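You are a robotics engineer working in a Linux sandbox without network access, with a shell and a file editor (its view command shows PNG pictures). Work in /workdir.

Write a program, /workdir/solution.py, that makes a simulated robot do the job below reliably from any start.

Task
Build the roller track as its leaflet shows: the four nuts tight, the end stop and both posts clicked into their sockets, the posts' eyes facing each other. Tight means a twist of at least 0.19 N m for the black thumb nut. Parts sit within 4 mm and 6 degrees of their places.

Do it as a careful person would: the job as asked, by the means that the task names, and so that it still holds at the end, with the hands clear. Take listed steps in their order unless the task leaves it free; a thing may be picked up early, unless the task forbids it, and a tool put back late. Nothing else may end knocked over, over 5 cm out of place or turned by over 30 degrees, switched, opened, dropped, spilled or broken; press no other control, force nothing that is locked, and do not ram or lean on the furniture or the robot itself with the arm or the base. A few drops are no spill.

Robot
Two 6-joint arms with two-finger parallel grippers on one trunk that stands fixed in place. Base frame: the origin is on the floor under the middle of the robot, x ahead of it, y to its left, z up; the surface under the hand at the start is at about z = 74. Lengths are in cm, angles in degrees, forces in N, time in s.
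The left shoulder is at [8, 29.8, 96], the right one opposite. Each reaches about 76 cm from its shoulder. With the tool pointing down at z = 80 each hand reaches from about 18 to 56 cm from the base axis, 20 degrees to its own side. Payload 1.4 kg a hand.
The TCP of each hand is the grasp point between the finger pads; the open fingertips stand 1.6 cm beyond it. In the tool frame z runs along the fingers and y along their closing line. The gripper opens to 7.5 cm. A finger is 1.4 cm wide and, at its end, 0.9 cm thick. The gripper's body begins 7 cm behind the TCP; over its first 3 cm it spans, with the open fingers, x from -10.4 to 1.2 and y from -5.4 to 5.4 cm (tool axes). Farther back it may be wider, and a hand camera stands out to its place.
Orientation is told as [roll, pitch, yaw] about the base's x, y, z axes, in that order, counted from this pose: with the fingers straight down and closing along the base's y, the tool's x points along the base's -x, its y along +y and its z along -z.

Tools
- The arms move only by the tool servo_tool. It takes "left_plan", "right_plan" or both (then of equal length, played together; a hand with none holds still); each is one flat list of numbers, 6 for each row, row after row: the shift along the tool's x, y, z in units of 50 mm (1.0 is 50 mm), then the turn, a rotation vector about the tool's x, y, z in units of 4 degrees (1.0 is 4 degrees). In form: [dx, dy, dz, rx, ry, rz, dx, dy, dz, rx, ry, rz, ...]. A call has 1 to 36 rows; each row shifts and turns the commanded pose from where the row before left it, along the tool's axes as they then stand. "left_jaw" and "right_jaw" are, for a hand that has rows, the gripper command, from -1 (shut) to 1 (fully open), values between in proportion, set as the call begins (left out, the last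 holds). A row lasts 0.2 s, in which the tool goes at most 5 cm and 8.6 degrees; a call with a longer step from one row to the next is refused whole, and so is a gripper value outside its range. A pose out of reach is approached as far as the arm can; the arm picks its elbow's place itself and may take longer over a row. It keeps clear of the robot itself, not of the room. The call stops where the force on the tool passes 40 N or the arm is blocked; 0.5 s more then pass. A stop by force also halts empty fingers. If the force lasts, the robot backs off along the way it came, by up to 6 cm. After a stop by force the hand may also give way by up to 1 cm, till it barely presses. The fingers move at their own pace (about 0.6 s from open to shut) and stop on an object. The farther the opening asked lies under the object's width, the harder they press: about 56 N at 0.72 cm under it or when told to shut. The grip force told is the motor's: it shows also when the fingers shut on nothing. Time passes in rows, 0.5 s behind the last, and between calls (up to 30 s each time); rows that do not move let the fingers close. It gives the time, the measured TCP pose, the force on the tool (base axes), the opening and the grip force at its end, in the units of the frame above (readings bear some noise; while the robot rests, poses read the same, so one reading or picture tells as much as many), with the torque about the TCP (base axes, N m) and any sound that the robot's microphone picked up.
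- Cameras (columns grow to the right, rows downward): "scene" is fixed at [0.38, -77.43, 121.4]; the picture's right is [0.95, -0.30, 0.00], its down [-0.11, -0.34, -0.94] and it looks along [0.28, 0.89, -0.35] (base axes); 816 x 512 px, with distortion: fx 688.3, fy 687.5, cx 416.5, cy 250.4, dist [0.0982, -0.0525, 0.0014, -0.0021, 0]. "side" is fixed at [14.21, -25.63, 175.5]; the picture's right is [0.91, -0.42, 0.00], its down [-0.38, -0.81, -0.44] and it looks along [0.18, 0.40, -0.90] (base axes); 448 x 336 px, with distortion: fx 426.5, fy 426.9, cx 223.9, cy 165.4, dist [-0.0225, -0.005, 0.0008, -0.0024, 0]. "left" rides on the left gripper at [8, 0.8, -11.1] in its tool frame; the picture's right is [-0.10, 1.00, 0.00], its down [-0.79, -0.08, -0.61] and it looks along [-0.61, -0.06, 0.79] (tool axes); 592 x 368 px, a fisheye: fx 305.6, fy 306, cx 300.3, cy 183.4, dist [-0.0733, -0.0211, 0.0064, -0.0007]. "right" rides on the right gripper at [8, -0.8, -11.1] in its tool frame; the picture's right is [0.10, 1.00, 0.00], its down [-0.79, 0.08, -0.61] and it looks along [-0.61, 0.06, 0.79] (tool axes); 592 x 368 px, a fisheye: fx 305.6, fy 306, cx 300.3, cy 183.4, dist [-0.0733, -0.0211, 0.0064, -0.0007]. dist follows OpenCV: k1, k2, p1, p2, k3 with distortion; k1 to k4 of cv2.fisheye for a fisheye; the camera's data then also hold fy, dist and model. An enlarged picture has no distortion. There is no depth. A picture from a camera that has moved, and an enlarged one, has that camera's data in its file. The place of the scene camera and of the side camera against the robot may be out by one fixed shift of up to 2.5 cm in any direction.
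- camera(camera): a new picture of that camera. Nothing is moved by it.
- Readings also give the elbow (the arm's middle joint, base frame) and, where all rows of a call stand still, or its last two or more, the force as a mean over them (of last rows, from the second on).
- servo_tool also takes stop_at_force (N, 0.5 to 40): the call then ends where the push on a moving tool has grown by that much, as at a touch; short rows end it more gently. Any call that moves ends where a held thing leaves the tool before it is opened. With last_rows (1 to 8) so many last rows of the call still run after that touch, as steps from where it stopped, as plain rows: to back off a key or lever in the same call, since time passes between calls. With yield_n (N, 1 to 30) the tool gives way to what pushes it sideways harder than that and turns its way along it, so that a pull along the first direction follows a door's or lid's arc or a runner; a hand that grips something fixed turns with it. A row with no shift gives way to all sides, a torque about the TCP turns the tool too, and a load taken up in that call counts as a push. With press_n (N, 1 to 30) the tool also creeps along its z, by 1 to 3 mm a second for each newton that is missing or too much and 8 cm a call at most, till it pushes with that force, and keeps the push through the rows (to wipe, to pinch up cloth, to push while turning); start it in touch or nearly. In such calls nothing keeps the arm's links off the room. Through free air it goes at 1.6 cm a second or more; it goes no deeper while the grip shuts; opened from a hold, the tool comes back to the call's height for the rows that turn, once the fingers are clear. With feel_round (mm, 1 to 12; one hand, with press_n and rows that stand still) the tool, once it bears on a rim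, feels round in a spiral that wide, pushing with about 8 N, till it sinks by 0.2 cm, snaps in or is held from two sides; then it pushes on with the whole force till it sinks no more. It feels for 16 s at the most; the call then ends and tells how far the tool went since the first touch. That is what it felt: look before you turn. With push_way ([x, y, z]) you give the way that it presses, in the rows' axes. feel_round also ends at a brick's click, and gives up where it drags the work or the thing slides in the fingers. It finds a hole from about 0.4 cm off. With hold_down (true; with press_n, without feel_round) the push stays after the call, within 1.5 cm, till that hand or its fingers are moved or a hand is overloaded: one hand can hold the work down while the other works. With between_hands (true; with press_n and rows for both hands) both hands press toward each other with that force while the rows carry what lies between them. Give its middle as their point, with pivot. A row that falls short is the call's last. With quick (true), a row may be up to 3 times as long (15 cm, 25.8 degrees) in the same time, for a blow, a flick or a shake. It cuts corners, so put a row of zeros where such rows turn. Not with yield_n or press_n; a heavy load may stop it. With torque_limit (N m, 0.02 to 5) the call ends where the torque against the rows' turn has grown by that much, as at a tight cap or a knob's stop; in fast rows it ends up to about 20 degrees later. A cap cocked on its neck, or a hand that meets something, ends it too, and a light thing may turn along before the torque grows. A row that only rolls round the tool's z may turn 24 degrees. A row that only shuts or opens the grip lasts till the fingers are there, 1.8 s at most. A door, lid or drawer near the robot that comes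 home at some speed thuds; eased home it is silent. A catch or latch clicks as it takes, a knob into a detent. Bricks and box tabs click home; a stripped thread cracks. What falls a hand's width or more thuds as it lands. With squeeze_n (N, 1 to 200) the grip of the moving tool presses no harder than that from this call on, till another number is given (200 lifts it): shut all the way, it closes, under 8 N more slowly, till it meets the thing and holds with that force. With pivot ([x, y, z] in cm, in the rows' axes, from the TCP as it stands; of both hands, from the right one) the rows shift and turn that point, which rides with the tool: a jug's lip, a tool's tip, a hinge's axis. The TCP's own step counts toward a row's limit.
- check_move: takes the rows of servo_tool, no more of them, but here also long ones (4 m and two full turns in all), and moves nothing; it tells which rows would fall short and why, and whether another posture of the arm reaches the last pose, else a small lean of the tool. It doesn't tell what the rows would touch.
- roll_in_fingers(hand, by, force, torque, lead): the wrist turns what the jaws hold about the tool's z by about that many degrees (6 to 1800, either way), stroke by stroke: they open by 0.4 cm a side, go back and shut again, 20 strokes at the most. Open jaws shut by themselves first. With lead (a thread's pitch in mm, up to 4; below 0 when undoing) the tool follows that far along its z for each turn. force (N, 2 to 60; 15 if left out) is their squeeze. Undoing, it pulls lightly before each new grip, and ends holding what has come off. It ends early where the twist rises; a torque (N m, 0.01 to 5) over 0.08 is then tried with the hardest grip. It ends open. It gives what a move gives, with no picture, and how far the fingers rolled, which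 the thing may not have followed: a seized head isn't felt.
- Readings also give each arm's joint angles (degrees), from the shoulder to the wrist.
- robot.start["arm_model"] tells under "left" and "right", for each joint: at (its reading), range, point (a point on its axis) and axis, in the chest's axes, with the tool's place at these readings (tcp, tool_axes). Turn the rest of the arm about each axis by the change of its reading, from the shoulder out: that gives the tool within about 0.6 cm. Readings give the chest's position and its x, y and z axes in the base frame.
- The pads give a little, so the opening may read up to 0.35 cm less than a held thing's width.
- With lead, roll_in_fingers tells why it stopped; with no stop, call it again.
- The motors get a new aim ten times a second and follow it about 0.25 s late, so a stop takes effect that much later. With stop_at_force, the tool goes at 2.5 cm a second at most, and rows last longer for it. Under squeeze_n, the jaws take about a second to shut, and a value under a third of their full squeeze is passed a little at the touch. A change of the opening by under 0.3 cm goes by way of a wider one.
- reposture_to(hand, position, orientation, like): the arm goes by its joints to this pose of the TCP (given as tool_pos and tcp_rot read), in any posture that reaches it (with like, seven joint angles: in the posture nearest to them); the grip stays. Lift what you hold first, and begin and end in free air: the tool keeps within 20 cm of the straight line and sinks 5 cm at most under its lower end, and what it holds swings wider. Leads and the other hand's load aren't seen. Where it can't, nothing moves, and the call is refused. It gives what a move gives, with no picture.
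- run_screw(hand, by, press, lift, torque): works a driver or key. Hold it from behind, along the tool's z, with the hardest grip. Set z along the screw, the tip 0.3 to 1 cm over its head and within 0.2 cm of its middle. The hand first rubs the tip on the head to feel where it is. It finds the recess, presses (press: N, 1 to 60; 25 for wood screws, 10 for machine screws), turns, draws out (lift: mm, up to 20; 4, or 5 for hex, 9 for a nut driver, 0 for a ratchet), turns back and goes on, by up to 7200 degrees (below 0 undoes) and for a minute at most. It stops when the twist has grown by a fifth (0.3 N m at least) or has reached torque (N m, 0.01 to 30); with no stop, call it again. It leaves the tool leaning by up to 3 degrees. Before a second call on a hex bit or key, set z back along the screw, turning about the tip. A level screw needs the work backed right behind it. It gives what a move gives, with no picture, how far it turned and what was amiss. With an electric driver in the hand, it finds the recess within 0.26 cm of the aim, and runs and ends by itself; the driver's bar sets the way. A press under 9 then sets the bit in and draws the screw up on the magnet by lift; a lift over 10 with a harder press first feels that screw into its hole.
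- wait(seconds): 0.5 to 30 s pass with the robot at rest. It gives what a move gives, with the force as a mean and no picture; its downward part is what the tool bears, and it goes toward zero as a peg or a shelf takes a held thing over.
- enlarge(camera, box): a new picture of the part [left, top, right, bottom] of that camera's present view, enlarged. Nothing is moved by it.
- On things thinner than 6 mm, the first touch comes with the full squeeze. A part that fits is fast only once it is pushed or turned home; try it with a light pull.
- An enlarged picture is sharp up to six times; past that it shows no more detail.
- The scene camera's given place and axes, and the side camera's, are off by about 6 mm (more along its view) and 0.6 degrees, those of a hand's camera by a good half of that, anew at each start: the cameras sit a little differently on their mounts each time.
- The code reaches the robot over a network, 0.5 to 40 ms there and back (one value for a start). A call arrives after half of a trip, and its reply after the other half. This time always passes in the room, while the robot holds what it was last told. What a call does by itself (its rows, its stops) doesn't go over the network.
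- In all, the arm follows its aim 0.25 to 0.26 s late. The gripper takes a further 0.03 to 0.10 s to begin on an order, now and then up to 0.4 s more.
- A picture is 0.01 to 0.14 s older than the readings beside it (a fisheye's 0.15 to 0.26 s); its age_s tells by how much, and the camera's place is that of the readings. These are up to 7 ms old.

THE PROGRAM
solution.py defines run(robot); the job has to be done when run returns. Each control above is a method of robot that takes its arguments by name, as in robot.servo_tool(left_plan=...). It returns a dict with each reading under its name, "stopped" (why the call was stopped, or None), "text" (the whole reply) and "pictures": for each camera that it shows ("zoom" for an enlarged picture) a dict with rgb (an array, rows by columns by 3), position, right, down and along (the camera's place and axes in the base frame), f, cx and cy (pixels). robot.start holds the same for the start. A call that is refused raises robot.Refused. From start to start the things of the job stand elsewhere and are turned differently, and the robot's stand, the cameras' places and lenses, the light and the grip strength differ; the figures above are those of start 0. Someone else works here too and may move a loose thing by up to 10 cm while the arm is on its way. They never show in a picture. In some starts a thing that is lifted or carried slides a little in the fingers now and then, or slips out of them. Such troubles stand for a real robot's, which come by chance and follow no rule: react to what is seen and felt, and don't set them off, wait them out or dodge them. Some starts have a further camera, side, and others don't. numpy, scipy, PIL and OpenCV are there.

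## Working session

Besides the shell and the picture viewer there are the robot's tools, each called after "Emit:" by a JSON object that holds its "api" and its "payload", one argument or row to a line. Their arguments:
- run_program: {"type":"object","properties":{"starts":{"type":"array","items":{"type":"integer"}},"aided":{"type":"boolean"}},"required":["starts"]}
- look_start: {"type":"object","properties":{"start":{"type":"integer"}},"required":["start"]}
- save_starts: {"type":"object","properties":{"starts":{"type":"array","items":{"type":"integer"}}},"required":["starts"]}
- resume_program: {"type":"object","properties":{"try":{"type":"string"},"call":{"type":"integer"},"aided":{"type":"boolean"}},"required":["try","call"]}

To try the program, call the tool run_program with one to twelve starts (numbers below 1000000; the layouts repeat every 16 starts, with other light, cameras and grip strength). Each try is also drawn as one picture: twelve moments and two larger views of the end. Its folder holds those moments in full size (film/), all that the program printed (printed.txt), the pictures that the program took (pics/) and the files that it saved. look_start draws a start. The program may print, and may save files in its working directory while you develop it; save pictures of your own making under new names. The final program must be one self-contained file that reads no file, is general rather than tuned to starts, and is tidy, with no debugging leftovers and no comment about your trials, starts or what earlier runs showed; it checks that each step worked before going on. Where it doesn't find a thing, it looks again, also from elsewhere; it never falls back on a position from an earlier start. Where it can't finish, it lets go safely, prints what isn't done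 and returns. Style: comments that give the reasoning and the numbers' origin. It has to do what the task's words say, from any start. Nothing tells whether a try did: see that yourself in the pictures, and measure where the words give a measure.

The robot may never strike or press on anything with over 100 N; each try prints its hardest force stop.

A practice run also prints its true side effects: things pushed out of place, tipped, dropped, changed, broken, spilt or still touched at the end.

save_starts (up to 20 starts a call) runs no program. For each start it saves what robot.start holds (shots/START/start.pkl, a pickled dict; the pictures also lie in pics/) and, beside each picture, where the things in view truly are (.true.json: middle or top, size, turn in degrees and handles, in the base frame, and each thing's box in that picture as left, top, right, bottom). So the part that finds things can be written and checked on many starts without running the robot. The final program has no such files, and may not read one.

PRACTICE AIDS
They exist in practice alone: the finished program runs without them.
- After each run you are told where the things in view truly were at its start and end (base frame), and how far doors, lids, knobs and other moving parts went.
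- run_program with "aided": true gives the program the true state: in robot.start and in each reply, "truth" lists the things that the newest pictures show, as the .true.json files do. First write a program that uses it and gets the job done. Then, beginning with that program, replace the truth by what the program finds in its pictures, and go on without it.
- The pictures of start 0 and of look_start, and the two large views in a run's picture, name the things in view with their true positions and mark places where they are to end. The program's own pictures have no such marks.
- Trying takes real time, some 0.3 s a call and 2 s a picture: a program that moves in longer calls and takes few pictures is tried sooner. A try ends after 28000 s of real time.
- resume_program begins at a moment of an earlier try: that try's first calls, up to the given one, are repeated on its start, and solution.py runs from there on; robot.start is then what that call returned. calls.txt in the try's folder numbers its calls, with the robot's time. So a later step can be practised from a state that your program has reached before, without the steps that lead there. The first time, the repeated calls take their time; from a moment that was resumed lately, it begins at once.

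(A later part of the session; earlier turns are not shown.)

```bash
cd /workdir; cat src/30_vision.py
```

```text
# ------------------------------------------------------------------------------------------------------------- vision

HUES = {  # middle and half width of the hue, least saturation
    "red": (0, 17, 0.4), "blue": (218, 20, 0.4), "green": (143, 25, 0.35), "yellow": (50, 12, 0.5), "wood": (34, 13, 0.25)}
PAINT = {"roller": "green", "rail": "yellow", "stop": "red", "sender": "blue"}


class View:
    """An enlarged hand-camera picture. Its pose follows the arm's calibration, also a later one."""

    def __init__(self, arm, picture):
        self.arm, self.rgb = arm, picture["rgb"]
        self.width = max(arm.width, arm.span if arm.held else 0)  # the fingers give round a load
        self.read = joints(shift(*-arm.told_base) @ picture_pose(picture) @ inv(arm.told_mount)) + arm.lash
        self.f, self.centre = picture["f"], np.array([picture["cx"], picture["cy"]]) - 0.5
        self.size = np.array(self.rgb.shape[1::-1])
        lab = cv2.GaussianBlur(cv2.cvtColor(self.rgb.astype(np.float32) / 255, cv2.COLOR_RGB2Lab), (0, 0), 0.6)
        self.lab = (100 * lab).astype(np.int16)  # whole hundredths take half the memory
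        self.maps, self.fix = {}, np.eye(4)
        self.beside = []  # the other hand's solids, with their poses

    @property
    def tool(self):
        return self.fix @ self.arm.forward(self.read + self.arm.offsets)

    @property
    def pose(self):
        return self.tool @ self.arm.mount

    def project(self, Q):
        return Q[..., :2] / np.maximum(Q[..., 2:], 1e-3) * self.f + self.centre

    def profiles(self, px, normal, reach):
        """Lab colours across the picture's edges, a pixel apart and averaged a little along them."""
        across = np.arange(-reach, reach + 1)[:, None] * normal[:, None]
        return sum(sample(self.lab, (px + k * normal[:, ::-1] * (1, -1))[:, None] + across) / 300 for k in (-1.7, 0, 1.7))

    def colour(self, name):
        """How well each pixel has the colour, from 0 to 255; "open" marks those that the gripper does not hide."""
        if "open" not in self.maps:
            self.sort_colours()
        if name == "busy" and name not in self.maps:
            reach = int(self.f / 25) | 1  # the width of a post's stem, seen from afar
            self.maps[name] = cv2.dilate(self.edges()[0], np.ones((reach, reach), np.uint8))
        return 255 - self.maps[name[4:]] if name.startswith("not ") else self.maps[name]

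    def sort_colours(self):
        free = np.full(self.rgb.shape[:2], 255, np.uint8)
        for solid, M in gripper(np.eye(4), self.width, SEEN_FINGERS):
            Q = apply(inv(self.arm.mount) @ M, solid.points)
            cv2.fillConvexPoly(free, cv2.convexHull(self.project(Q[Q[:, 2] > 1.5]).astype(np.int32)), 0)
        rgb = cv2.GaussianBlur(self.rgb, (0, 0), 0.8).astype(np.float32) + 4
        self.white = self.arm.white
        if self.white is None:
            # The table is grey, so in a wide view the commonest tint near grey is that of the light and the camera.
            some = rgb[::6, ::6][free[::6, ::6] > 0]
            tints, tint = np.log(some / some.mean(1, keepdims=True)), np.zeros(3)
            for width in (0.3, 0.2, 0.12, 0.08):
                grey = np.exp(-0.5 * (norm(tints - tint) / width) ** 2) * some.mean(1)
                tint = grey @ tints / (grey.sum() + 1e-6)
            self.white = np.exp(tint) * np.percentile(some.mean(1)[grey >= np.median(grey)], 80)
        hue, saturation, value = cv2.split(cv2.cvtColor((rgb / self.white).astype(np.float32), cv2.COLOR_RGB2HSV))
        maps = {key: ramp(abs((hue - middle + 180) % 360 - 180), half + 4, half - 4) * ramp(saturation, least - 0.1, least + 0.1)
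                for key, (middle, half, least) in HUES.items()}
        maps["dark"] = ramp(value, 0.8, 0.55) * ramp(saturation, 0.45, 0.3)
        maps["lighter"] = 1 - 0.6 * maps["dark"]  # asks little, as shadows and the bench's edge are dark too
        maps["black"] = ramp(value, 0.5, 0.3) * ramp(saturation, 0.6, 0.4)
        maps["pale"] = ramp(value, 0.3, 0.5) * ramp(saturation, 0.3, 0.18)
        self.maps.update({key: (255 * m).astype(np.uint8) for key, m in maps.items()}, open=free)

    def edges(self):
        """How clear an edge each pixel has, and across which direction, in steps of 1/256 of a half turn."""
        if "edges" not in self.maps:
            lab = cv2.GaussianBlur(self.lab.astype(np.float32) / 100, (0, 0), 0.7)
            dx, dy = (cv2.Sobel(lab, cv2.CV_32F, i, 1 - i) / 8 for i in (1, 0))
            xx, yy, xy = (dx * dx).sum(2), (dy * dy).sum(2), (dx * dy).sum(2)
            self.maps["edges"] = ((255 * (xx + yy) / (xx + yy + 1)).astype(np.uint8),
                                  (np.arctan2(2 * xy, xx - yy) * 128 / np.pi % 256).astype(np.uint8))
        return self.maps["edges"]


def sample(image, px):
    return cv2.remap(image, px.astype(np.float32), None, cv2.INTER_LINEAR, borderMode=cv2.BORDER_REPLICATE)


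def outline(view, thing, others, spacing):
    """Points on the edges that the view shows of a thing: their places, directions and, on its silhouette, ways out."""
    camera, M = view.pose, thing.pose
    N = inv(camera) @ M
    eye, E = inv(N)[:3, 3], thing.solid.edges
    front = np.einsum("ek,efk->fe", eye - E[:, 0], E[:, 2:]) > 0
    rim = front[0] ^ front[1]
    drawn = rim | thing.solid.sharp & front[0]
    E, rim = E[drawn], rim[drawn]
    ends = apply(N, E[:, :2])
    ends[..., 2] = np.maximum(ends[..., 2], 2)
    length = np.minimum(norm(view.project(ends[:, 0]) - view.project(ends[:, 1])), 3000)
    count = np.diff(np.r_[0, np.round(np.cumsum(length) / spacing)]).astype(int)
    e = np.repeat(np.arange(len(E)), count)
    t = (np.arange(len(e)) - np.repeat(np.cumsum(count) - count, count) + 0.5) / count[e]
    P = E[e, 0] + t[:, None] * (E[e, 1] - E[e, 0])
    Q = apply(N, P)
    px = view.project(Q)
    ok = (Q[:, 2] > 2) & (px > 3).all(1) & (px < view.size - 4).all(1)
    P, e = P[ok], e[ok]
    blockers = [(thing.solid, M, 0)] + [(s, W, 0.03) for s, W in gripper(view.tool, view.width, SEEN_FINGERS) + view.beside]
    for other, W, margin in blockers + [(t.solid, t.pose, 0.04) for t in others if t is not thing]:
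        A, source = apply(inv(W) @ M, P + 0.02 * (E[e, 2] + E[e, 3])), apply(inv(W), camera[:3, 3])
        near = np.flatnonzero(norm(np.cross(unit(A - source), other.middle - source)) < other.radius + 0.2)
        if len(near):
            gone = near[other.hides(A[near], source, margin)]
            P, e = np.delete(P, gone, 0), np.delete(e, gone)
    R = M[:3, :3].T
    return apply(M, P), unit(E[e, 1] - E[e, 0]) @ R, (E[e, 2] + E[e, 3]) * rim[e, None] @ R


class Match:
    """The four strongest picture edges beside each point of some things' outlines, up to reach cm away."""

    def __init__(self, view, things, reach, others):
        self.view, self.from_base = view, inv(view.pose)
        outlines = [outline(view, thing, [*things, *others], 5 if reach < 0.3 else 9) for thing in things]
        self.P, along, out = map(np.vstack, zip(*outlines))
        if not len(self.P):
            return
        Q = apply(self.from_base, self.P)
        self.px = view.project(Q)
        self.normal = unit(view.project(apply(self.from_base, self.P + 0.01 * along)) - self.px)[:, ::-1] * (1, -1)
        self.scale = view.f / np.median(Q[:, 2])
        self.reach = np.clip(reach * self.scale, 2.5, 40)
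        r = int(np.ceil(self.reach))
        colours = view.profiles(self.px, self.normal, r + 2)
        slope = norm(colours[:, 2:] - colours[:, :-2]) / 2
        a, b, c = slope[:, :-2], slope[:, 1:-1], slope[:, 2:]
        peaks = np.where((b > a) & (b >= c), b, 0)
        best = np.argsort(-peaks, axis=1)[:, :4]
        fraction = np.clip((a - c) / np.minimum(2 * (a - 2 * b + c), -1e-6), -0.5, 0.5)
        self.offset = best - r + np.take_along_axis(fraction, best, 1)
        peaks = np.take_along_axis(peaks, best, 1)
        # One Lab unit a pixel is about what stands out from the grain.
        self.strength = peaks ** 2 / (peaks ** 2 + 1) * np.sqrt(peaks / (peaks[:, :1] + 1e-6))
        # An edge of a painted part counts little unless it has that colour on its inner side, or on both sides.
        side = np.sum((view.project(apply(self.from_base, self.P + 0.01 * out)) - self.px) * self.normal, 1)
        inner = (0.5 + np.sign(side.round(6)) / 2)[:, None]
        kinds = np.repeat([thing.kind for thing in things], [len(P) for P, _, _ in outlines])
        for kind in set(kinds) & set(PAINT):
            before, after = (sample(view.colour(PAINT[kind]), self.px[:, None] + (self.offset + k)[..., None] *
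                                    self.normal[:, None]) / 255 for k in (-3, 3))
            self.strength[kinds == kind] *= (0.3 + 0.7 * (inner * before + (1 - inner) * after))[kinds == kind]

    def weigh(self, move, sigma):
        Q = apply(self.from_base @ move, self.P)
        miss = self.offset - np.sum((self.view.project(Q) - self.px) * self.normal, 1)[:, None]
        return Q, miss, self.strength * np.exp(-0.5 * (miss / sigma) ** 2)

    def hits(self, move):
        """How well each point lies on an edge. Edges are rounded by some 0.03 cm, which close up is over a pixel."""
        return self.weigh(move, max(1, 0.035 * self.scale))[2].max(1)

    def equations(self, move, frame, sigma):
        """Normal equations for a further step in the given frame."""
        Q, miss, w = self.weigh(move, sigma)
        total = w.sum(1)
        miss = (w * miss).sum(1) / (total + 1e-9)
        w = total / (total + 0.15) / (2 * max(sigma, 1)) ** 2  # halved, as neighbouring points err together
        N = self.from_base @ frame
        g = np.c_[self.normal, -np.sum(self.normal * Q[:, :2], 1) / Q[:, 2]] * self.view.f / Q[:, 2:] @ N[:3, :3]
        J = np.c_[g, np.radians(np.cross(apply(inv(N), Q), g))]
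        return J.T @ (J * w[:, None]), J.T @ (w * miss)


class Fit:
    """Moves some things, as one, onto the edges in the views; pose is where the first of them comes to lie.

    doubt holds the standard errors of their places in cm and degrees, along and about the axes of frame (the first
    thing's upright frame if none is given), and x a first step. score is the share of the outline that ends on edges.
    """

    def __init__(self, things, views, doubt, reaches=(0.5, 0.2, 0.08), others=(), frame=None, x=np.zeros(6)):
        frame = level(things[0].pose) if frame is None else frame
        prior, others = np.diag(1 / np.square(doubt)), [thing for thing in others if thing not in things]
        for reach in reaches:
            begun = frame @ step(x)
            moved = [Thing(thing.kind, begun @ inv(frame) @ thing.pose) for thing in things]
            matches = [m for m in (Match(view, moved, reach, others) for view in views) if len(m.P)]
            for share in np.geomspace(0.5, 0.2, 6):
                F, H, g = frame @ step(x), prior.copy(), -prior @ x
                for m in matches:
                    h, b = m.equations(F @ inv(begun), F, max(share * m.reach, 0.8))
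                    H, g = H + h, g + b
                x = twist(step(x) @ step(1.3 * np.linalg.solve(H, g)))  # reweighting converges slowly, so overshoot
        self.move, self.x, self.information = frame @ step(x) @ inv(frame), x, H - prior
        self.pose = self.move @ things[0].pose
        hits = [m.hits(frame @ step(x) @ inv(begun)) for m in matches]
        self.each = np.array([(h.mean(), len(h)) for h in hits]).ravel()
        self.count = sum(map(len, hits))
        self.score = sum(h.sum() for h in hits) / (self.count + 5)


def best_fit(things, views, doubt, starts, others, frame=None, reach=0.5):
    """Tries a fit from several first steps, since parallel edges and shadows offer false ones."""
    rough = [Fit(things, views, doubt, (reach, 0.6 * reach), others, frame, np.asarray(x, float)) for x in starts]
    rough.sort(key=lambda fit: -fit.score)
    fits = [Fit(things, views, doubt, (0.2, 0.08), others, frame, fit.x) for fit in rough[:2]]
    return max(fits, key=lambda fit: fit.score)


def finger_outline(view, mount):
    """Pixels on both fingers' silhouettes, with their outward normals."""
    counts = (16, 12, 6, 3, 0, 6, 10, 10)
    P, D = np.array([(a + (i + 0.5) / n * (b - a), unit(b - a))
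                     for a, b, n in zip(FINGER_OUTLINE, FINGER_OUTLINE[1:], counts) for i in range(n)]).swapaxes(0, 1)
    P = np.vstack([(P + (0, view.width / 2, 0)) * (1, s, 1) for s in SIGNS])
    D = np.vstack([D * (s, 1, s) for s in SIGNS])
    px = view.project(apply(inv(mount), P))
    return px, unit(view.project(apply(inv(mount), P + 0.01 * D)) - px)[:, ::-1] * (-1, 1)


def find_mount(arm, views):
    """The camera's pose in the tool frame, from pictures of the dark fingers at two openings."""
    shifts = box(range(-90, 91, 3), range(-90, 91, 3), [0])[:, :2]
    score = 0
    for view in views:
        slope = np.stack(np.gradient(cv2.GaussianBlur(view.lab[..., 0] / 100, (0, 0), 3))[::-1], -1)
        px, normal = finger_outline(view, arm.told_mount)
        at = np.clip(np.round(px + shifts[:, None]), 0, view.size - 1).astype(int)
        score += np.clip(np.sum(slope[at[..., 1], at[..., 0]] * normal, -1), 0, 3).mean(1)
    x = np.r_[-shifts[score.argmax()] / views[0].f * 13, 0, 0, 0, 0]  # the fingers are some 13 cm from the camera
    doubt = np.repeat([0.4, 0.25], 3)  # how differently the cameras sit on their mounts
    for reach in (20, 10, 5, 3):
        seen = []
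        for view in views:
            px, normal = finger_outline(view, arm.told_mount @ step(x))
            light = view.profiles(px, normal, reach + 2)[..., 0]
            slope = (light[:, 2:] - light[:, :-2]) / 2
            k = slope[:, 1:-1].argmax(1)
            a, b, c = (slope[np.arange(len(k)), k + i] for i in range(3))
            offset = k - reach + np.clip((a - c) / np.minimum(2 * (a - 2 * b + c), -1e-6), -0.5, 0.5)
            ok = (b > 2) & (px > 5).all(1) & (px < view.size - 6).all(1)
            seen.append((view, ok, normal, px + offset[:, None] * normal))
        result = least_squares(lambda x: np.concatenate(
            [np.sum((finger_outline(view, arm.told_mount @ step(x))[0] - px) * normal, 1)[ok]
             for view, ok, normal, px in seen] + [x / doubt]), x, loss="soft_l1", max_nfev=12)
        x = result.x
    # The outline has 252 points in the two pictures; a true fit has most of them within a pixel.
    return arm.told_mount @ step(x) if np.sum(abs(result.fun) < 1) > 130 else None
```

```bash
cd /workdir; cat src/35_search.py src/40_arm.py
```

```text
# ------------------------------------------------------------------------------------------------------------- search

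def column(*heights):
    return box([0], [0], heights)


# For each kind: the turn after which it looks the same, the grid step of a search, and points that have a colour seen
# from any side ("not" for those beside it that must not have it). The first group lies about the upright axis.
LOOKS = {
    "bed": (360, 1.0, [("dark", box((-2, 2), (-2, 2), [1])), ("dark", box((-7, -3.5, 3.5, 7), (-6, 0, 6), [1])),
                       ("red", box((9.5, 12.1), pair(1.3), [1.7])), ("blue", box(pair(1.3), (-7.5, -4.9), [1.7]))]),
    "full tray": (180, 0.7, [("green", column(2)), ("green", box(np.arange(-2, 3) * PITCH, (-2.3, 0, 2.3), [2])),
                             ("wood", box((-8.5, -5.4, -1.8, 1.8, 5.4, 8.5), pair(3.6), [2.2]))]),
    "full rack": (180, 0.7, [("wood", column(0.75)), ("wood", box((-8.5, -4, 0, 4, 8.5), (-3.5, 0, 3.5), [0.75])),
                             ("not wood", np.vstack([box(pair(12), (-3, 0, 3), [0]), box((-6, 0, 6), pair(7), [0])]))]),
    "tray": (180, 0.7, [("wood", column(0.45)), ("wood", box((-8.5, -5.4, -1.8, 1.8, 5.4, 8.5), pair(3.6), [2.2]))]),
    "leaflet": (80, 0.7, [("green", on_leaflet([4.7], (-0.5, 0, 0.5))), ("yellow", on_leaflet((3.1, 6.3), (-3, 0, 3))),
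                          ("not dark", on_leaflet((1.6, 10.5, 20), (8, 19, 22, 33)))]),
    "plate": (180, 0.5, [("busy", column(4)), ("pale", box((-9, -5.4, -1.8, 1.8, 5.4, 9), [0], (2, 4.4)))]),
    "rail": (180, 0.5, [("yellow", column(0.6)), ("yellow", box((-11.4, -8, -4, 4, 8, 11.4), pair(0.4), [0.6])),
                        ("not yellow", box((-14.5, -12.9, 12.9, 14.5), [0], [0.5])),
                        ("not yellow", box((-8, 0, 8), pair(1.9), [0.6]))]),
    "roller": (180, 0.5, [("green", column(0)), ("green", box(pair(0.5), (-2.5, 0, 2.5), [0])),
                          ("not green", box([0], pair(4), [0]))]),
    "nut": (0, 0.4, [("dark", drum([(0.6, 0.9)], 6)), ("lighter", drum([(2.1, 0.8)], 10))]),
    "stop": (180, 0.5, [("red", column(0.6, 2, 4, 6.3)), ("red", box([0], pair(1.7), (2, 4, 6.3)))]),
    "sender": (90, 0.5, [("blue", column(0.6, 2, 3.5, 5, 6.6, 7.8))]),
    "reflector": (90, 0.4, [("busy", column(0.6, 3, 5, 7.5)), ("pale", column(0.6, 2, 3.5, 5, 6.6, 7.8))]),
}
LOOKS["rack"] = LOOKS["full rack"]


def least_score(kind):
    """Half the score of a true fit. A roller's is low, as its round ends show few edges."""
    return 0.25 if kind == "roller" else 0.38


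def lookup(view, Q):
    """Rows and columns of points in the camera's frame, and which of them the picture shows."""
    px = view.project(Q) + 0.5
    x, y = np.moveaxis(np.clip(px, 0, view.size - 1).astype(np.int32), -1, 0)
    return (y, x), (Q[..., 2] > 2) & (px > 0).all(-1) & (px < view.size).all(-1) & (view.colour("open")[y, x] > 0)


def placed(N, P):
    """The points P under each of the poses N."""
    return np.einsum("kij,nj->kni", N[:, :3, :3], P, optimize=True) + N[:, None, :3, 3]


def colour_score(groups, poses, views, spread=0.0, unseen=0.2):
    """For each pose, how well the marks have their colours, forgiving spread cm; a hidden group scores unseen."""
    score = 1.0
    for name, P in groups:
        total, count = 0.0, 0.0
        for view in views:
            Q = placed(inv(view.pose) @ poses, P)
            at, seen = lookup(view, Q)
            if seen.any():
                size = 2 * int(spread * view.f / np.median(Q[seen, 2])) + 1
                image = cv2.dilate(view.colour(name), np.ones((size, size), np.uint8))
                total, count = total + (image[at] / 255 * seen).mean(1), count + seen.mean(1)
        score = score * (total + 0.1 * unseen) / (count + 0.1)
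    return score * np.ones(len(poses))


def edge_score(solid, poses, views, spread):
    """For each pose, how much better the pictures' edges agree with the solid's than with edges across them."""
    lengths = norm(solid.edges[:, 1] - solid.edges[:, 0]) * solid.sharp
    at = np.linspace(0, lengths.sum(), 122)[1:-1]
    e = np.searchsorted(np.cumsum(lengths), at)
    a, b, m, n = solid.edges[e].swapaxes(0, 1)
    P = b + unit(a - b) * (np.cumsum(lengths)[e] - at)[:, None]
    total, count = 0.0, 20.0
    for view in views:
        N = inv(view.pose) @ poses
        Q = placed(N, P)
        (y, x), seen = lookup(view, Q)
        if seen.any():
            rays = -np.einsum("kij,ki->kj", N[:, :3, :3], N[:, :3, 3])[:, None] - P
            seen &= np.maximum(np.sum(rays * m, -1), np.sum(rays * n, -1)) > 0
            along = view.project(placed(N, P + 0.05 * unit(b - a))) - view.project(Q)
            k = np.round(np.arctan2(along[..., 0], -along[..., 1]) * 8 / np.pi).astype(int) % 8
            size = 2 * int(spread * view.f / np.median(Q[..., 2]).clip(8) + 0.5) + 1
            clear, across = view.edges()
            maps = np.array([cv2.dilate(clear * (across - np.uint8((32 * i - 25) % 256) < 51), np.ones((size, size), np.uint8))
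                             for i in range(8)])
            total = total + ((maps[k, y, x] / 255 - maps[(k + 4) % 8, y, x] / 510) * seen).sum(1)
            count = count + seen.sum(1)
    return total / count * np.ones(len(poses))


def candidates(kind, views, allowed, count, rest=np.eye(4), spread=0.0):
    """The likeliest poses of a thing that rests on the table where the function allowed says so, best first."""
    period, grid, groups = LOOKS[kind]
    solid, period = SOLIDS[kind], period if tilt(rest) < 1 else 360
    cells = box(np.arange(18, 85, grid), np.arange(-50, 60, grid), [TABLE])  # what the arms reach, and the leaflet
    cells = cells[allowed(cells)]
    poses = np.tile(rest, (len(cells), 1, 1))
    poses[:, :3, 3] += cells
    name, P = groups[0]
    out = norm(apply(rest, P)[:, :2])
    score = colour_score([(name, P[out < out.min() + 0.6])], poses, views, spread)
    cells = cells[np.argsort(-score)[:min(np.sum(score > 0.3), 6000)]]
    if not len(cells):
        return []
    span = norm(apply(rest, solid.corners)[:, :2]).max()
    turns = np.linspace(0, period, int(np.radians(period) * span / grid / 1.2) + 1, endpoint=False)
    best, scores = np.zeros((0, 4, 4)), np.zeros(0)
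    for angle in turns:
        poses = np.tile(Rz(angle) @ rest, (len(cells), 1, 1))
        poses[:, :3, 3] += cells
        best, scores = np.r_[best, poses], np.r_[scores, colour_score(groups, poses, views, spread)]
        keep = np.argsort(-scores)[:400 if kind in PAINT or span > 5 else 6000]  # small grey things are told by edges
        best, scores = best[keep], scores[keep]
    scores *= np.concatenate([edge_score(solid, best[i:i + 1000], views, 0.55 * grid + spread)
                              for i in range(0, len(best), 1000)]).clip(0.01)
    found = []
    while len(found) < count and scores.max() > 0:
        found.append(best[scores.argmax()])
        scores[norm(best[:, :3, 3] - found[-1][:3, 3]) < min(span, 2.0) + 0.2] = 0
    return found


def lengthwise(rail, view, others):
    """How far a rail's colour lies along its length from where it is thought to be, which its long edges cannot tell."""
    marks, steps = box(np.arange(-24, 24, 0.25), [0], [0.55]), np.arange(-12, 12.1, 0.25)
    P, eye = apply(rail.pose, marks), view.pose[:3, 3]
    at, seen = lookup(view, apply(inv(view.pose), P))
    for other in others:
        seen &= ~other.solid.hides(apply(inv(other.pose), P), apply(inv(other.pose), eye), 0.3)
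    yellow, eye = (view.colour("yellow")[at] / 255 - 0.5) / 2 * seen, apply(inv(rail.pose), eye)
    gains = np.array([yellow @ rail.solid.hides(marks - (x, 0, 0), eye - (x, 0, 0)) for x in steps])
    gains -= gains[steps == 0]  # in cm of the line that come to have the right colour
    best = np.argmax(gains - abs(steps) / 5)
    LOG("lengthwise", steps[best], gains[best]) if steps[best] else 0
    return steps[best] if gains[best] > 0.8 else 0


def shown(view, solid, M):
    """The share of a solid that lies in the picture and clear of the gripper."""
    return lookup(view, apply(inv(view.pose) @ M, solid.points))[1].mean()


def vouch(kind, views, guess, others):
    """Fits a candidate in each view that shows it, as the views disagree by millimetres. Gives a score and a pose."""
    solid, fits, hits = SOLIDS[kind], [], []
    for view in views:
        if shown(view, solid, guess) > 0.4:
            fits.append(Fit([Thing(kind, guess)], [view], (0.4, 0.4, 0.05, 0.2, 0.2, 15), (0.6, 0.3, 0.12), others))
            colour = colour_score(LOOKS[kind][2], fits[-1].pose[None], [view], unseen=1)[0]
            hits.append(fits[-1].score * fits[-1].count * min((2 if kind in PAINT else 1.25) * colour, 1))
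    return (sum(hits) / (sum(f.count for f in fits) + 10), fits[np.argmax(hits)].pose) if fits else (0.0, guess)


def eye_forward(post, views, others):
    """The post's pose with its eye along y: of its four quarter turns, that with most of the eye's colour in place."""
    marks = apply(shift(0, 1.18, 7.32) @ Rx(90), drum([(0.2, 0), (0.45, 0)], 8))
    marks = np.vstack([marks, apply(shift(0, 0.98, 7.32) @ Rx(90), drum([(0.7, 0)], 16))])
    colour, poses, votes = "red" if post.kind == "reflector" else "black", [post.pose @ Rz(90 * k) for k in range(4)], []
    for M in poses:
        votes.append(0.0)
        for view in views:
            if shown(view, post.solid, M) > 0.4:
                W = Fit([Thing(post.kind, M)], [view], (0.3, 0.3, 0.05, 0.2, 0.2, 4), (0.4, 0.15), others).pose
                Q = apply(inv(view.pose) @ W, marks)
                at, seen = lookup(view, Q)
                seen &= ~post.solid.hides(marks, apply(inv(W), view.pose[:3, 3]))
                votes[-1] += np.sum((view.colour(colour)[at] / 255 - 0.3) * seen * view.f / Q[:, 2])
    LOG("eye", post.kind, np.array(votes).round())
    return poses[np.argmax(votes)]


# --------------------------------------------------------------------------------------------------------------- arms
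# Link lengths and ranges are those of robot.start["arm_model"], with all joints counted from the upright upper arm
# and the hanging hand: swing, shoulder, elbow, wrist pitch, wrist roll, hand turn. The elbow is kept 9 degrees short of
# its stop, because a nearly straight arm falls centimetres short of where it is read to be.

LOWEST, HIGHEST = np.array([-148, -88, -57, -178, -88, -118]), np.array([148, 118, 85, -2, 88, 118])
UPPER_ARM, FOREARM, WRIST = 26.4, (24.5, 0, 6), 7.4
DOWN = Ry(180)
HAND = shift(-4.4, 0, -16.63) @ DOWN
# How far a joint's aim must lead before friction lets it go: some three quarters of what slow to-and-fro moves show,
# since too much lead makes corrections overshoot.
SLACK = np.array([0.03, 0.15, 0.06, 0.35, 0.35, 0.42])
STIFFNESS = np.array([250, 250, 200, 15, 9, 8])  # N m for each radian that a joint trails its aim
LASH = np.array([0.13, 0.04, 0.02, 0.04, 0.07, 0.05])  # how far pictures show each link to trail its motor's reading


def hand_pose(x, y, z, yaw=0.0, pitch=0.0):
    """Fingers down, the camera behind them as seen along yaw; a negative pitch leans the fingertips forward."""
    return shift(x, y, z) @ Rz(yaw) @ Ry(pitch) @ DOWN


def picture_pose(picture):
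    u, _, v = np.linalg.svd(np.c_[picture["right"], picture["down"], picture["along"]])
    M = shift(*picture["position"])
    M[:3, :3] = u @ v
    return M


def chain(q):
    """The tool's pose from the foot of the arm."""
    return (Rz(q[0]) @ shift(2) @ Ry(q[1]) @ shift(z=UPPER_ARM) @ Ry(q[2]) @ shift(*FOREARM)
            @ Ry(q[3]) @ shift(z=-WRIST) @ Rx(q[4]) @ Rz(q[5]) @ HAND)


def joints(M):
    """The inverse of chain, elbow up. Beyond reach the elbow comes out past its stop."""
    E = M @ inv(HAND)
    p = E[:3, 3]
    swing = np.degrees(np.arctan2(p[1], p[0]))
    R = Rz(-swing) @ E
    pitch = np.arctan2(R[0, 2], R[2, 2])
    roll, spin = np.arcsin(np.clip(-R[1, 2], -1, 1)), np.arctan2(R[1, 0], R[1, 1])
    out, up = np.hypot(p[0], p[1]) - 2 + WRIST * np.sin(pitch), p[2] + WRIST * np.cos(pitch)
    a, b = UPPER_ARM, norm(FOREARM)
    cosine = (out ** 2 + up ** 2 - a * a - b * b) / (2 * a * b)
    bend = np.arccos(max(cosine, -1)) if cosine < 1 else 1 - cosine
    shoulder = np.arctan2(out, up) - np.arctan2(b * np.sin(bend), a + b * np.cos(bend))
    elbow = bend - np.arctan2(FOREARM[0], FOREARM[2])
    return np.r_[swing, np.degrees([shoulder, elbow, pitch - shoulder - elbow, roll, spin])]


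class Arm:
    """One arm in true coordinates: offsets turn the motors' readings into the joints' real angles.

    told is the tool's pose as it is read, counted from the told place of the arm's foot; base is the foot's true place.
    """

    def __init__(self, robot, side):
        self.robot, self.side = robot, side
        self.told_base = np.array(robot.start["chest position"]) + (6, 30 if side == "left" else -30, 0)
        self.base, self.offsets, self.errors = self.told_base, np.zeros(6), np.zeros(9)
        picture = robot.start["pictures"].get(side) or robot.camera(camera=side)["pictures"][side]
        self.lens = {key: picture[key] for key in ("f", "fy", "cx", "cy", "dist")}
        self.frame = picture["rgb"].shape[1::-1]
        self.read, self.lash, self.white, self.heard = None, np.zeros(6), None, ""
        self.note(robot.start)
        self.restart()
        self.first = self.q
        self.told_mount = inv(shift(*self.told_base) @ self.told) @ picture_pose(picture)
        self.mount = self.told_mount
        self.held, self.span, self.fix = None, 0.0, np.eye(4)

    def correct(self, errors):
        """Takes six joint offsets and a small shift. In its first posture the tool's place is read about right."""
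        self.goal = self.goal + errors[:6] - self.offsets
        self.errors, self.offsets = errors, errors[:6]
        self.base = self.told_base + (chain(self.first) - chain(self.first + self.offsets))[:3, 3] + errors[6:]

    def forward(self, q):
        return shift(*self.base) @ chain(q)

    def inverse(self, M):
        return joints(shift(*-self.base) @ M)

    def margin(self, M):
        """Degrees to the nearest joint stop, of the readings or of an elbow that reaches M from the told foot."""
        read = self.inverse(M) - self.offsets
        least = np.minimum(read - LOWEST, HIGHEST - read).min()
        return least if least < 0 or read[2] > 0 else min(least, joints(shift(*-self.told_base) @ M)[2] - LOWEST[2])

    def note(self, reply):
        self.told = shift(*(reply[self.side + "_tool_pos"] - self.told_base))
        self.told[:3, :3] = Rotation.from_euler("xyz", reply[self.side + "_tcp_rot"], degrees=True).as_matrix()
        self.told = self.told @ DOWN
        before, self.read = self.read, joints(self.told)
        if before is not None:
            self.lash = np.clip(self.lash + before - self.read, -LASH, LASH)
        self.width, self.force = reply[self.side + "_width"], np.array(reply[self.side + "_ft_force"])
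        self.torque = np.array(reply[self.side + "_torque"])
        self.reply, self.heard = reply, self.heard + str(reply.get("heard", ""))

    @property
    def q(self):
        return self.read + self.lash + self.offsets

    @property
    def pose(self):
        return self.forward(self.q)

    def restart(self):
        """After a stop the robot takes up its aim from where the arm stands."""
        self.aim, self.goal, self.slack, self.bias = self.told, self.q, -self.lash, np.zeros(6)

    def rebase(self):
        """Takes the aim anew from the readings after a move through free air, when each joint trails by its slack.

        Rows are steps from the robot's aim, so a degree of error in it grows to half a cm within 30 cm.
        """
        self.goal, self.bias = self.q, np.zeros(6)
        self.aim = chain(self.goal - self.offsets + self.slack)

    def play(self, path, rest=3, width=None, **options):
        """Runs through joint angles, one row each, and tells whether it got to the end."""
        rows = []
        for q in path:
            self.slack = np.clip(self.slack + 6 * (q - self.goal), -SLACK - LASH, SLACK + LASH)
            self.goal = q
            aim = chain(q - self.offsets + self.slack + self.bias)
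            x = twist(inv(self.aim) @ aim)
            parts = int(max(norm(x[:3]) / 4.8, norm(x[3:]) / 8.3)) + 1  # a row takes 5 cm and 8.6 degrees at most
            for M in [self.aim @ step(x * (i + 1) / parts) for i in range(parts)]:
                rows.append(twist(inv(self.aim) @ M) / (5, 5, 5, 4, 4, 4))
                self.aim = M
        rows += [np.zeros(6)] * rest
        if width is not None:
            options[self.side + "_jaw"] = float(np.clip(width / 3.75 - 1, -1, 1))
        for i in range(0, len(rows), 36):
            self.note(self.robot.servo_tool(**{self.side + "_plan": np.ravel(rows[i:i + 36]).tolist()}, **options))
            if self.reply["stopped"] or "as far as the arm can" in self.reply["text"]:
                self.restart()
            if self.held and ("left the tool" in self.reply["text"] or self.width < self.span - 0.45):
                raise Astray(self.held, "slipped out of the fingers")
            if self.reply["stopped"] or "as far as the arm can" in self.reply["text"]:
                return False
        return True

    def line(self, A, B, pace=1.0):
        """Joint angles along a straight line, in steps of pace cm or three times as many degrees."""
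        x = twist(inv(A) @ B)
        n = int(max(norm(x[:3]), norm(x[3:]) / 3) / pace) + 1
        return [self.inverse(A @ step(x * (i + 1) / n)) for i in range(n)]

    def slide(self, M, pace=1.0, **options):
        if self.margin(M) < -12:
            raise Trouble("a move is out of reach")
        return self.play(self.line(self.forward(self.goal), M, pace), **options)

    def jaws(self, width, rest=4, **options):
        self.play([], rest, width, **options)

    def bodies(self, M, width):
        return gripper(M, width, SOLID_FINGERS) + [(CAMERA, M)]

    def raised(self, q, floor):
        """The posture near q in which hand and load are above floor(points); at long reach it draws in and leans."""
        for _ in range(12):
            M = self.forward(q)
            P = [apply(W, solid.corners) for solid, W in self.bodies(M, 6)]
            P = np.vstack(P + ([apply(M @ self.held.local, self.held.solid.bounds)] if self.held else []))
            lack = np.max(floor(P) - P[:, 2])
            if lack < 0.05:
                break
            M = shift(z=min(lack, 3)) @ M
            inward = shift(*apply(Rz(q[0]), (-0.3, 0, 0)))
            for _ in range(20):
                if self.inverse(M)[2] > min(q[2], LOWEST[2] + 10):
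                    break
                M = inward @ M
            q = self.inverse(M)
            q[3] = min(q[3], HIGHEST[3] + self.offsets[3] - 3)
        return q

    def travel(self, M, floor, rest=4, **options):
        """Goes up, across above floor, and down to M."""
        start, end = self.goal, self.inverse(M)
        if self.margin(M) < -12:
            raise Trouble("a place is out of reach")
        a, b = self.raised(start, floor), self.raised(end, floor)
        way = [start] + self.line(self.forward(start), self.forward(a), 2)
        way += [self.raised(a + (b - a) * t, floor) for t in np.linspace(0, 1, 13)[1:]]
        way = np.array(way + self.line(self.forward(b), M, 2))
        moves = np.array([twist(inv(self.forward(p)) @ self.forward(q)) for p, q in zip(way, way[1:])])
        rows = np.r_[0, np.cumsum(np.maximum(norm(moves[:, :3]) / 3.5, norm(moves[:, 3:]) / 7.5) + 1e-6)]
        n = int(rows[-1]) + 3  # easing in and out takes a row at each end
        speed = np.minimum(np.minimum(np.arange(n) + 1, n - np.arange(n)), 3)
        at = np.cumsum(speed) / speed.sum() * rows[-1]
        self.bias = np.zeros(6)
        if not self.play(np.array([np.interp(at, rows, joint) for joint in way.T]).T, rest, **options):
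            raise Trouble("the arm was stopped on its way: %s" % (self.reply["stopped"] or "out of reach"))
        LOG("   miss", self.goal - self.q)
        self.rebase()

    def back_off(self, distance=4.0):
        """Draws the hand back along its fingers."""
        self.slide(self.pose @ shift(z=-distance), 1.5)
        self.rebase()

    def jacobian(self, q, point):
        """How far a point of the tool frame goes for each degree of each joint, one row for a joint."""
        return np.array([apply(self.forward(q + 0.1 * e), point) - apply(self.forward(q), point) for e in np.eye(6)]) / 0.1

    def bear(self, M, point, forces):
        """Stays at M while a point of the tool frame bears on something with these forces, one row each.

        Aiming lower would not do: the wrist is so soft that it would tilt, and push sideways by up to half as much.
        """
        q = self.inverse(M)
        lead = np.degrees(np.degrees(np.array(forces) @ self.jacobian(q, point).T / 100) / STIFFNESS)
        return self.play(q + lead)

    def nudge(self, M, point, sharp, above=0.0, **options):
        """One step from where the arm is read to be, to bring a point of the tool frame above its place under M.

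        Friction makes small moves of the wrist uncertain. So wrist joints that are within sharp degrees are aimed at
        the middle of the band in which it holds them, and the stiff first three joints make up for them.
        """
        now, q, place = self.q, self.inverse(M), apply(M, point) + (0, 0, above)
        q[3:] = np.where(abs(q - now)[3:] < sharp, now[3:], q[3:])
        for _ in range(2):
            J = self.jacobian(q, point)[:3]
            q[:3] += np.linalg.solve(J @ J.T + 1e-4 * np.eye(3), J @ (place - apply(self.forward(q), point)))
        miss = self.goal - now
        crept = (self.slack == 0) & (abs(miss) > 0.12)  # so its aim has wandered to the edge of the band
        self.bias = np.clip(self.bias + miss + crept * np.sign(miss) * SLACK, -1.5, 1.5)
        self.goal, self.slack = now, np.zeros(6)
        return self.play([q], **options)

    def settle(self, M, point, within, sharp, above=0.0, tries=4):
        for _ in range(tries):
            off = apply(self.pose, point) - apply(M, point) - (0, 0, above)
            if norm(off) < within and abs(self.inverse(M) - self.q)[3:].max() < 1.5 * sharp:
                break
            self.nudge(M, point, sharp, above)

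    def zoom(self, u, v, half):
        """An undistorted picture of the square about the direction (u, v, 1) of the hand camera."""
        lens = self.lens
        ends = np.array([[[u - half, v], [u + half, v]]], float)
        K = np.array([[lens["f"], 0, lens["cx"]], [0, lens["fy"], lens["cy"]], [0, 0, 1]], float)
        x, y = cv2.fisheye.distortPoints(ends, K, np.array(lens["dist"][:4], float))[0].T
        middle = np.clip(y.mean(), 6, self.frame[1] - 6)  # a flat box is filled out to a square, even past the frame
        frame = [max(x[0], 0), middle - 5, min(x[1], self.frame[0]), middle + 5]
        return View(self, self.robot.enlarge(camera=self.side, box=[int(round(b)) for b in frame])["pictures"]["zoom"])

    def look(self, points, spare=1.0):
        """A picture of these points, and of spare cm round them."""
        P = apply(inv(self.pose @ self.mount), points)
        depth = np.maximum(P[:, 2:], 4)
        low, high = ((P[:, :2] - spare) / depth).min(0), ((P[:, :2] + spare) / depth).max(0)
        low, high = np.clip(low, (-1, -1.4), (0.6, 0)), np.clip(high, (-0.6, -1), (1, 0.35))  # the palm hides v > 0.35
        middle = np.maximum((low + high) / 2, (-1, -0.64))
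        return self.zoom(*middle, np.clip(np.r_[middle - low, high - middle].max(), 0.14, 0.85))
```

```bash
cd /workdir; cat src/50_survey.py
```

```text
# -------------------------------------------------------------------------------------------------------- calibration

LANDMARKS = ("bed", "full tray", "full rack")
LOOSE = {"rail": 2, "stop": 1, "sender": 1, "nut": 4, "reflector": 1}
POSTS = ("reflector", "sender")
STANDING = ("stop",) + POSTS


def sight(kind, view, guess=None):
    """Where a big thing stands before the camera: (kind, view, pose in the camera's frame, covariance), or None."""
    guesses = [guess] if guess is not None else candidates(kind, [view], lambda P: P[:, 0] < 72, 2, spread=0.5)
    fits = [Fit([Thing(kind, M)], [view], (2, 2, 2, 4, 4, 4), (1.5, 1, 0.6, 0.3, 0.15, 0.08)) for M in guesses]
    fit = max(fits, key=lambda f: f.score, default=None)
    if fit is None or fit.score < 0.58 or fit.count < 200:
        return None
    # Besides the fit's own error, play and flex put the hand some 0.08 cm and 0.15 degrees off in each posture.
    tool = inv(fit.pose) @ view.tool
    J = np.array([twist(tool @ step(e) @ inv(tool)) for e in np.diag(np.repeat([0.08, 0.15], 3))]).T
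    return kind, view, inv(view.pose) @ fit.pose, 4 * np.linalg.inv(fit.information + 1e-3 * np.eye(6)) + J @ J.T


def calibrate(arms, sightings):
    """Sets each arm's joint offsets so that the landmarks stand level and still. Returns their poses."""
    kinds = sorted({kind for kind, _, _, _ in sightings})
    roots = [np.linalg.cholesky(np.linalg.inv(cover)).T for _, _, _, cover in sightings]
    begun = {kind: view.pose @ N for kind, view, N, _ in sightings}
    doubt = np.array([0.3, 0.6, 0.9, 4, 1.5, 3.5, 0.15, 0.15, 0.2])  # the wrist has most of the error that the task tells of

    def unpack(x):
        arms[0].correct(x[:9].copy())
        arms[1].correct(x[9:18].copy())
        return {kind: shift(a, b, TABLE) @ Rz(c) for kind, (a, b, c) in zip(kinds, x[18:].reshape(-1, 3))}

    def errors(x):
        places = unpack(x)
        out = [x[:18] / np.tile(doubt, 2)]
        for (kind, view, N, _), root in zip(sightings, roots):
            D = inv(view.pose @ N) @ places[kind]
            out.append(root @ twist(D @ Rz(180) if D[0, 0] < 0 and LOOKS[kind][0] == 180 else D))
        return np.concatenate(out)

    x = np.concatenate([arm.errors for arm in arms] + [[*begun[kind][:2, 3], heading(begun[kind])] for kind in kinds])
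    result = least_squares(errors, least_squares(errors, x, max_nfev=4).x, loss="cauchy", f_scale=3, max_nfev=8)
    places = unpack(result.x)
    LOG("calib", *[a.errors for a in arms], "res", norm(result.fun[18:].reshape(-1, 6)).round(1))
    return places


# -------------------------------------------------------------------------------------------------------------- scene

class Scene:
    """The two arms and what is known of the table."""

    def __init__(self, robot):
        self.arms = [Arm(robot, side) for side in ("left", "right")]
        self.things, self.views, self.sightings, self.places = [], [], [], {}
        self.bed = self.leaflet = self.area = None
        self.lost = []  # things to be looked for anew
        self.missed = []  # the tool's poses in grasps that failed
        self.stuck = []  # parts that cannot be moved aside

    def others(self, *left_out):
        return [thing for thing in self.things if thing not in left_out]

    def floor(self, P):
        """The height to travel at: 3 cm over the posts, the tallest parts, and as far from the leaflet and the panel."""
        height = np.where(P[:, 0] < 19, 15.5, 12.4)  # the stand's slab ends at x = 16.4, 13.5 cm over the table
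        for thing in self.things:
            if thing.kind in ("leaflet", "panel"):
                x, y, _ = apply(inv(thing.pose), P).T
                over = np.minimum((x + 5.5) * np.sqrt(3), 30) * (abs(y - 13.7) < 25)
                height = np.maximum(height, over if thing.kind == "leaflet" else 16 * (x > -19) * (y > -1))
        return TABLE + height

    def park(self, arm):
        """Draws an arm in to its own side, out of the other's way, and turns its camera on the bed."""
        side = np.sign(arm.base[1])
        q = np.array([30 * side, -2, 8, -14, 0, 0.0])
        if self.bed:
            def astray(wrist):  # the bed should show above the fingertips, with the wrist bent no more than that needs
                way = unit(apply(inv(arm.forward(np.r_[q[:3], wrist]) @ arm.mount), self.bed.middle))
                return np.r_[way - (0, -0.3, 0.95), (wrist - q[3:]) / (200, 200, 600)]
            q[3:] = least_squares(astray, (-15, 0, -60 * side), bounds=((-50, -50, -105), (-12, 50, 105))).x
        if abs(q - arm.q).max() > 8:
            arm.travel(arm.forward(q), self.floor, width=0.5)

    def go(self, arm, M, **options):
        self.park(self.arms[arm is self.arms[0]])
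        arm.travel(M, self.floor, **options)

    def overlook(self, arm, place, yaw=0.0, height=22.0):
        """Takes the camera as nearly over a place as the arm allows, seen along yaw from the arm's foot."""
        swing = np.degrees(np.arctan2(*(place - arm.base)[1::-1]))
        for back in range(40):
            M = shift(place[0], place[1], TABLE + height) @ Rz(swing) @ shift(-back) @ Ry(-min(back, 16)) @ Rz(yaw)
            M = M @ shift(3) @ DOWN
            if arm.margin(M) > 8:
                return self.go(arm, M, width=7.5)
        raise Trouble("no arm's posture looks at a place")

    def note_landmarks(self, view):
        self.views.append(view)
        for kind in LANDMARKS:
            guess = self.places.get(kind)
            if guess is None or shown(view, SOLIDS[kind], guess) > 0.4:
                seen = guess is not None and sight(kind, view, guess) or sight(kind, view)
                self.sightings += [seen] if seen else []
        if self.sightings and self.sightings[-1][1] is view:
            self.places = calibrate(self.arms, self.sightings)

    def check_camera(self, arm):
        """Finds how the camera sits, from the fingers; if the background hides their edges it waits for another."""
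        if arm.mount is arm.told_mount:
            views = []
            for width in (1.0, 6.0):
                arm.jaws(width)
                views.append(arm.zoom(0, 0.05, 0.4))
            mount = find_mount(arm, views)
            arm.mount = arm.mount if mount is None else mount

    def survey(self):
        """Each hand looks over its half of the table, and from two sides at a landmark to tell its joints apart."""
        for arm in self.arms:
            side = np.sign(arm.base[1])
            for x, y, pitch in ((37, 10, -5), (45, 12, -18), (49, 34, -18), (37, 34, -5)):
                self.go(arm, hand_pose(x, y * side, 98, 0, pitch), width=7.5)
                view = arm.zoom(0, -0.52, 0.85)
                self.check_camera(arm)
                self.note_landmarks(view)
            arm.white = np.median([view.white for view in self.views[-4:]], 0)
            if self.places:
                near = min(self.places.values(), key=lambda M: norm(M[:3, 3] - arm.base - (25, 0, 0)))[:3, 3]
                for yaw in (-75, 75):
                    self.overlook(arm, near, yaw)
                    self.note_landmarks(arm.look(near + box(pair(12), pair(12), (0, 4)), 0))
        for arm, y in itertools.product(self.arms, (22, 0, 48)):
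            if len(self.places) < len(LANDMARKS):
                self.overlook(arm, np.array([45, y * np.sign(arm.base[1]), TABLE]))
                self.note_landmarks(arm.zoom(0, -0.52, 0.85))
        if len(self.places) < len(LANDMARKS):
            raise Trouble("not found: " + ", ".join(kind for kind in LANDMARKS if kind not in self.places))
        self.bed, tray, rack = (Thing(kind.split()[-1], self.places[kind]) for kind in LANDMARKS)
        self.things = [self.bed, tray, rack, Thing("stand", np.eye(4))] + [Thing("plate", M, rack) for M in IN_RACK]
        self.things += [Thing("roller", M, tray) for M in IN_TRAY]
        fits = [Fit([Thing("leaflet", M)], self.views, (1, 1, 0.3, 0.3, 2, 3), (1.5, 1, 0.5, 0.25), self.things)
                for M in candidates("leaflet", self.views, lambda P: P[:, 0] > 45, 3, Rz(-40), 0.4)]
        best = max(fits, key=lambda fit: fit.score, default=None)
        if best and best.score > 0.35:
            self.leaflet = Thing("leaflet", level(best.pose))
            self.things.append(self.leaflet)
        LOG("leaflet", [round(f.score, 2) for f in fits])
        for kind, count in LOOSE.items():
            self.things += self.gather(kind, count)
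        self.mark_off(self.unexplained())
        self.views, self.sightings = [], []

    def vacant(self, P, others, gap=0.5):
        """Which places on the table are before the leaflet and clear of the other things."""
        free = np.full(len(P), True)
        if self.leaflet:
            x, y, _ = apply(inv(self.leaflet.pose), P).T
            free = (x < -2) & (x > -55) & (abs(y - 13.7) < 45)  # the bench is 50 cm deep there, the kit's share 70 wide
        for thing in others:
            sides = ConvexHull(apply(thing.pose, thing.solid.corners)[:, :2]).equations
            free &= (P[:, :2] @ sides[:, :2].T + sides[:, 2]).max(1) > gap
        return free

    def gather(self, kind, count, likely=(), fallen=False):
        """Finds the things of a kind; likely are poses to try first. A doubtful one is looked at from close by.

        While some are missing it looks from more places, and is a little less choosy each time.
        """
        more = [(x, y, yaw) for yaw in (0, 60) for x, y in itertools.product((52, 30), (-8, 18, -30, 42))]
        found, rejected, least = [], [], least_score(kind) + 0.02
        while True:
            known, guesses = self.things + found, list(likely)
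            for rest in RESTS[kind] if fallen else RESTS[kind][:1]:
                guesses += candidates(kind, self.views, lambda P: self.vacant(P, known + [t for _, t in rejected]),
                                      count + 5, rest, 0.15)
                for lift in (1, 2) if fallen and kind in PAINT else ():  # on top of something
                    guesses += candidates(kind, self.views, lambda P: self.vacant(P, [t for t in known if t.kind == kind]),
                                          2, shift(z=lift) @ rest, 0.15)
            ranked = sorted((vouch(kind, self.views, M, known) for M in guesses), key=lambda scored: -scored[0])
            LOG(kind, [(round(float(s), 2), M[:3, 3].round(1)) for s, M in ranked[:count + 2]])
            for score, M in ranked:
                thing = Thing(kind, M)
                if len(found) < count and score > least / 2 and self.apart(thing, found):
                    if score < least or kind in POSTS:
                        score, thing.local = self.look_closer(kind, M)
                    if score < least:
                        rejected.append((score, thing))
                    else:
                        found.append(thing)
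            for score, thing in sorted(rejected, key=lambda scored: -scored[0]):
                if len(found) < count and score >= least and self.apart(thing, found):
                    found.append(thing)
            if len(found) == count:
                for post in found if kind in POSTS else ():
                    post.local = eye_forward(post, self.views, self.things)
                return found
            if not more:
                raise Trouble("not found: " + kind)
            least *= 0.92
            for x, y, yaw in (more.pop(0), more.pop(0)):
                self.views.append(self.close_view(np.array([[x, y, TABLE]]), yaw, 15))

    def apart(self, thing, found):
        """Whether a thing is not one that is known already."""
        same = [t for t in self.things + found if t.kind == thing.kind and abs(t.middle[2] - thing.middle[2]) < 3]
        return self.vacant(thing.middle[None], same)[0]

    def look_closer(self, kind, guess):
        """Scores a candidate afresh in a close view, in which it may lie a centimetre from where it was expected."""
        thing = Thing(kind, guess)
        self.views.append(self.close_view(thing.bounds))
        rest = shift(*-thing.middle[:2], -TABLE) @ guess
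        poses = [guess] + candidates(kind, self.views[-1:], lambda P: norm((P - thing.middle)[:, :2]) < 2.5, 1, rest)
        turns = (0, 90, 180, 270) if kind in POSTS else (0,)
        found = [vouch(kind, self.views[-1:], M @ Rz(a), self.things) for M in poses for a in turns]
        LOG("  close", np.array([s for s, _ in found]))
        return max(found, key=first)

    def close_view(self, points, yaw=0.0, spare=3.0):
        arm = min(self.arms, key=lambda a: norm(points.mean(0) - a.base))
        self.overlook(arm, points.mean(0), yaw, 17)
        return arm.look(points, spare)

    def unexplained(self):
        """Points over the table that no view shows against bare table, and that no known thing explains."""
        P = box(np.arange(14, 80, 0.5), np.arange(-48, 56, 0.5), [TABLE + 1.5])
        for view in self.views:
            at, seen = lookup(view, apply(inv(view.pose), P))
            P = P[~seen | (view.colour("pale")[at] < 128)]
        return P[self.vacant(P, self.things, 1.0)]

    def mark_off(self, points):
        """Notes the kit's share of the bench, which is all that is known to be firm and free, and what is beside it.

        The neighbours' leaflets stand in line with the kit's own. Their coloured boxes show among the points; the
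        grey panel does not, but it keeps 8 cm behind the tape that the kit's left end nearly touches.
        """
        frame = self.leaflet.pose if self.leaflet else shift(75, 0, TABLE)
        P = np.vstack([apply(inv(frame), thing.bounds) for thing in self.things if thing.kind not in ("stand", "leaflet")])
        (front, right, _), (back, left, _) = P.min(0), P.max(0)
        self.area = Thing("area", frame, solid=Solid([box((front + 1.5, back + 1.5), (right - 1.5, left + 1.5), (0, 1))]))
        self.things += [Thing("panel", frame @ shift(y=left + 6)), Thing("leaflet", frame @ shift(2, right - 40))]
        corner, mask = np.array([front + 4, right - 15]), np.zeros((100, 180), np.uint8)
        cells = np.round((apply(inv(frame), points)[:, :2] - corner) / 0.5).astype(int)
        mask[tuple(cells[((cells >= 0) & (cells < mask.shape)).all(1)].T)] = 1
        for operation in (cv2.MORPH_CLOSE, cv2.MORPH_OPEN):  # closes the gaps of lettering, then drops specks and lines
            mask = cv2.morphologyEx(mask, operation, np.ones((5, 5), np.uint8))
        for y, x, wide, long, _ in cv2.connectedComponentsWithStats(mask)[2][1:] * 0.5:
            solid = Solid([box((x - 0.5, x + long), (y - 0.5, y + wide), (0, 2.5)) + (*corner, 0)])
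            if not right < solid.middle[1] < left:
                self.things.append(Thing("box", frame, solid=solid))
```

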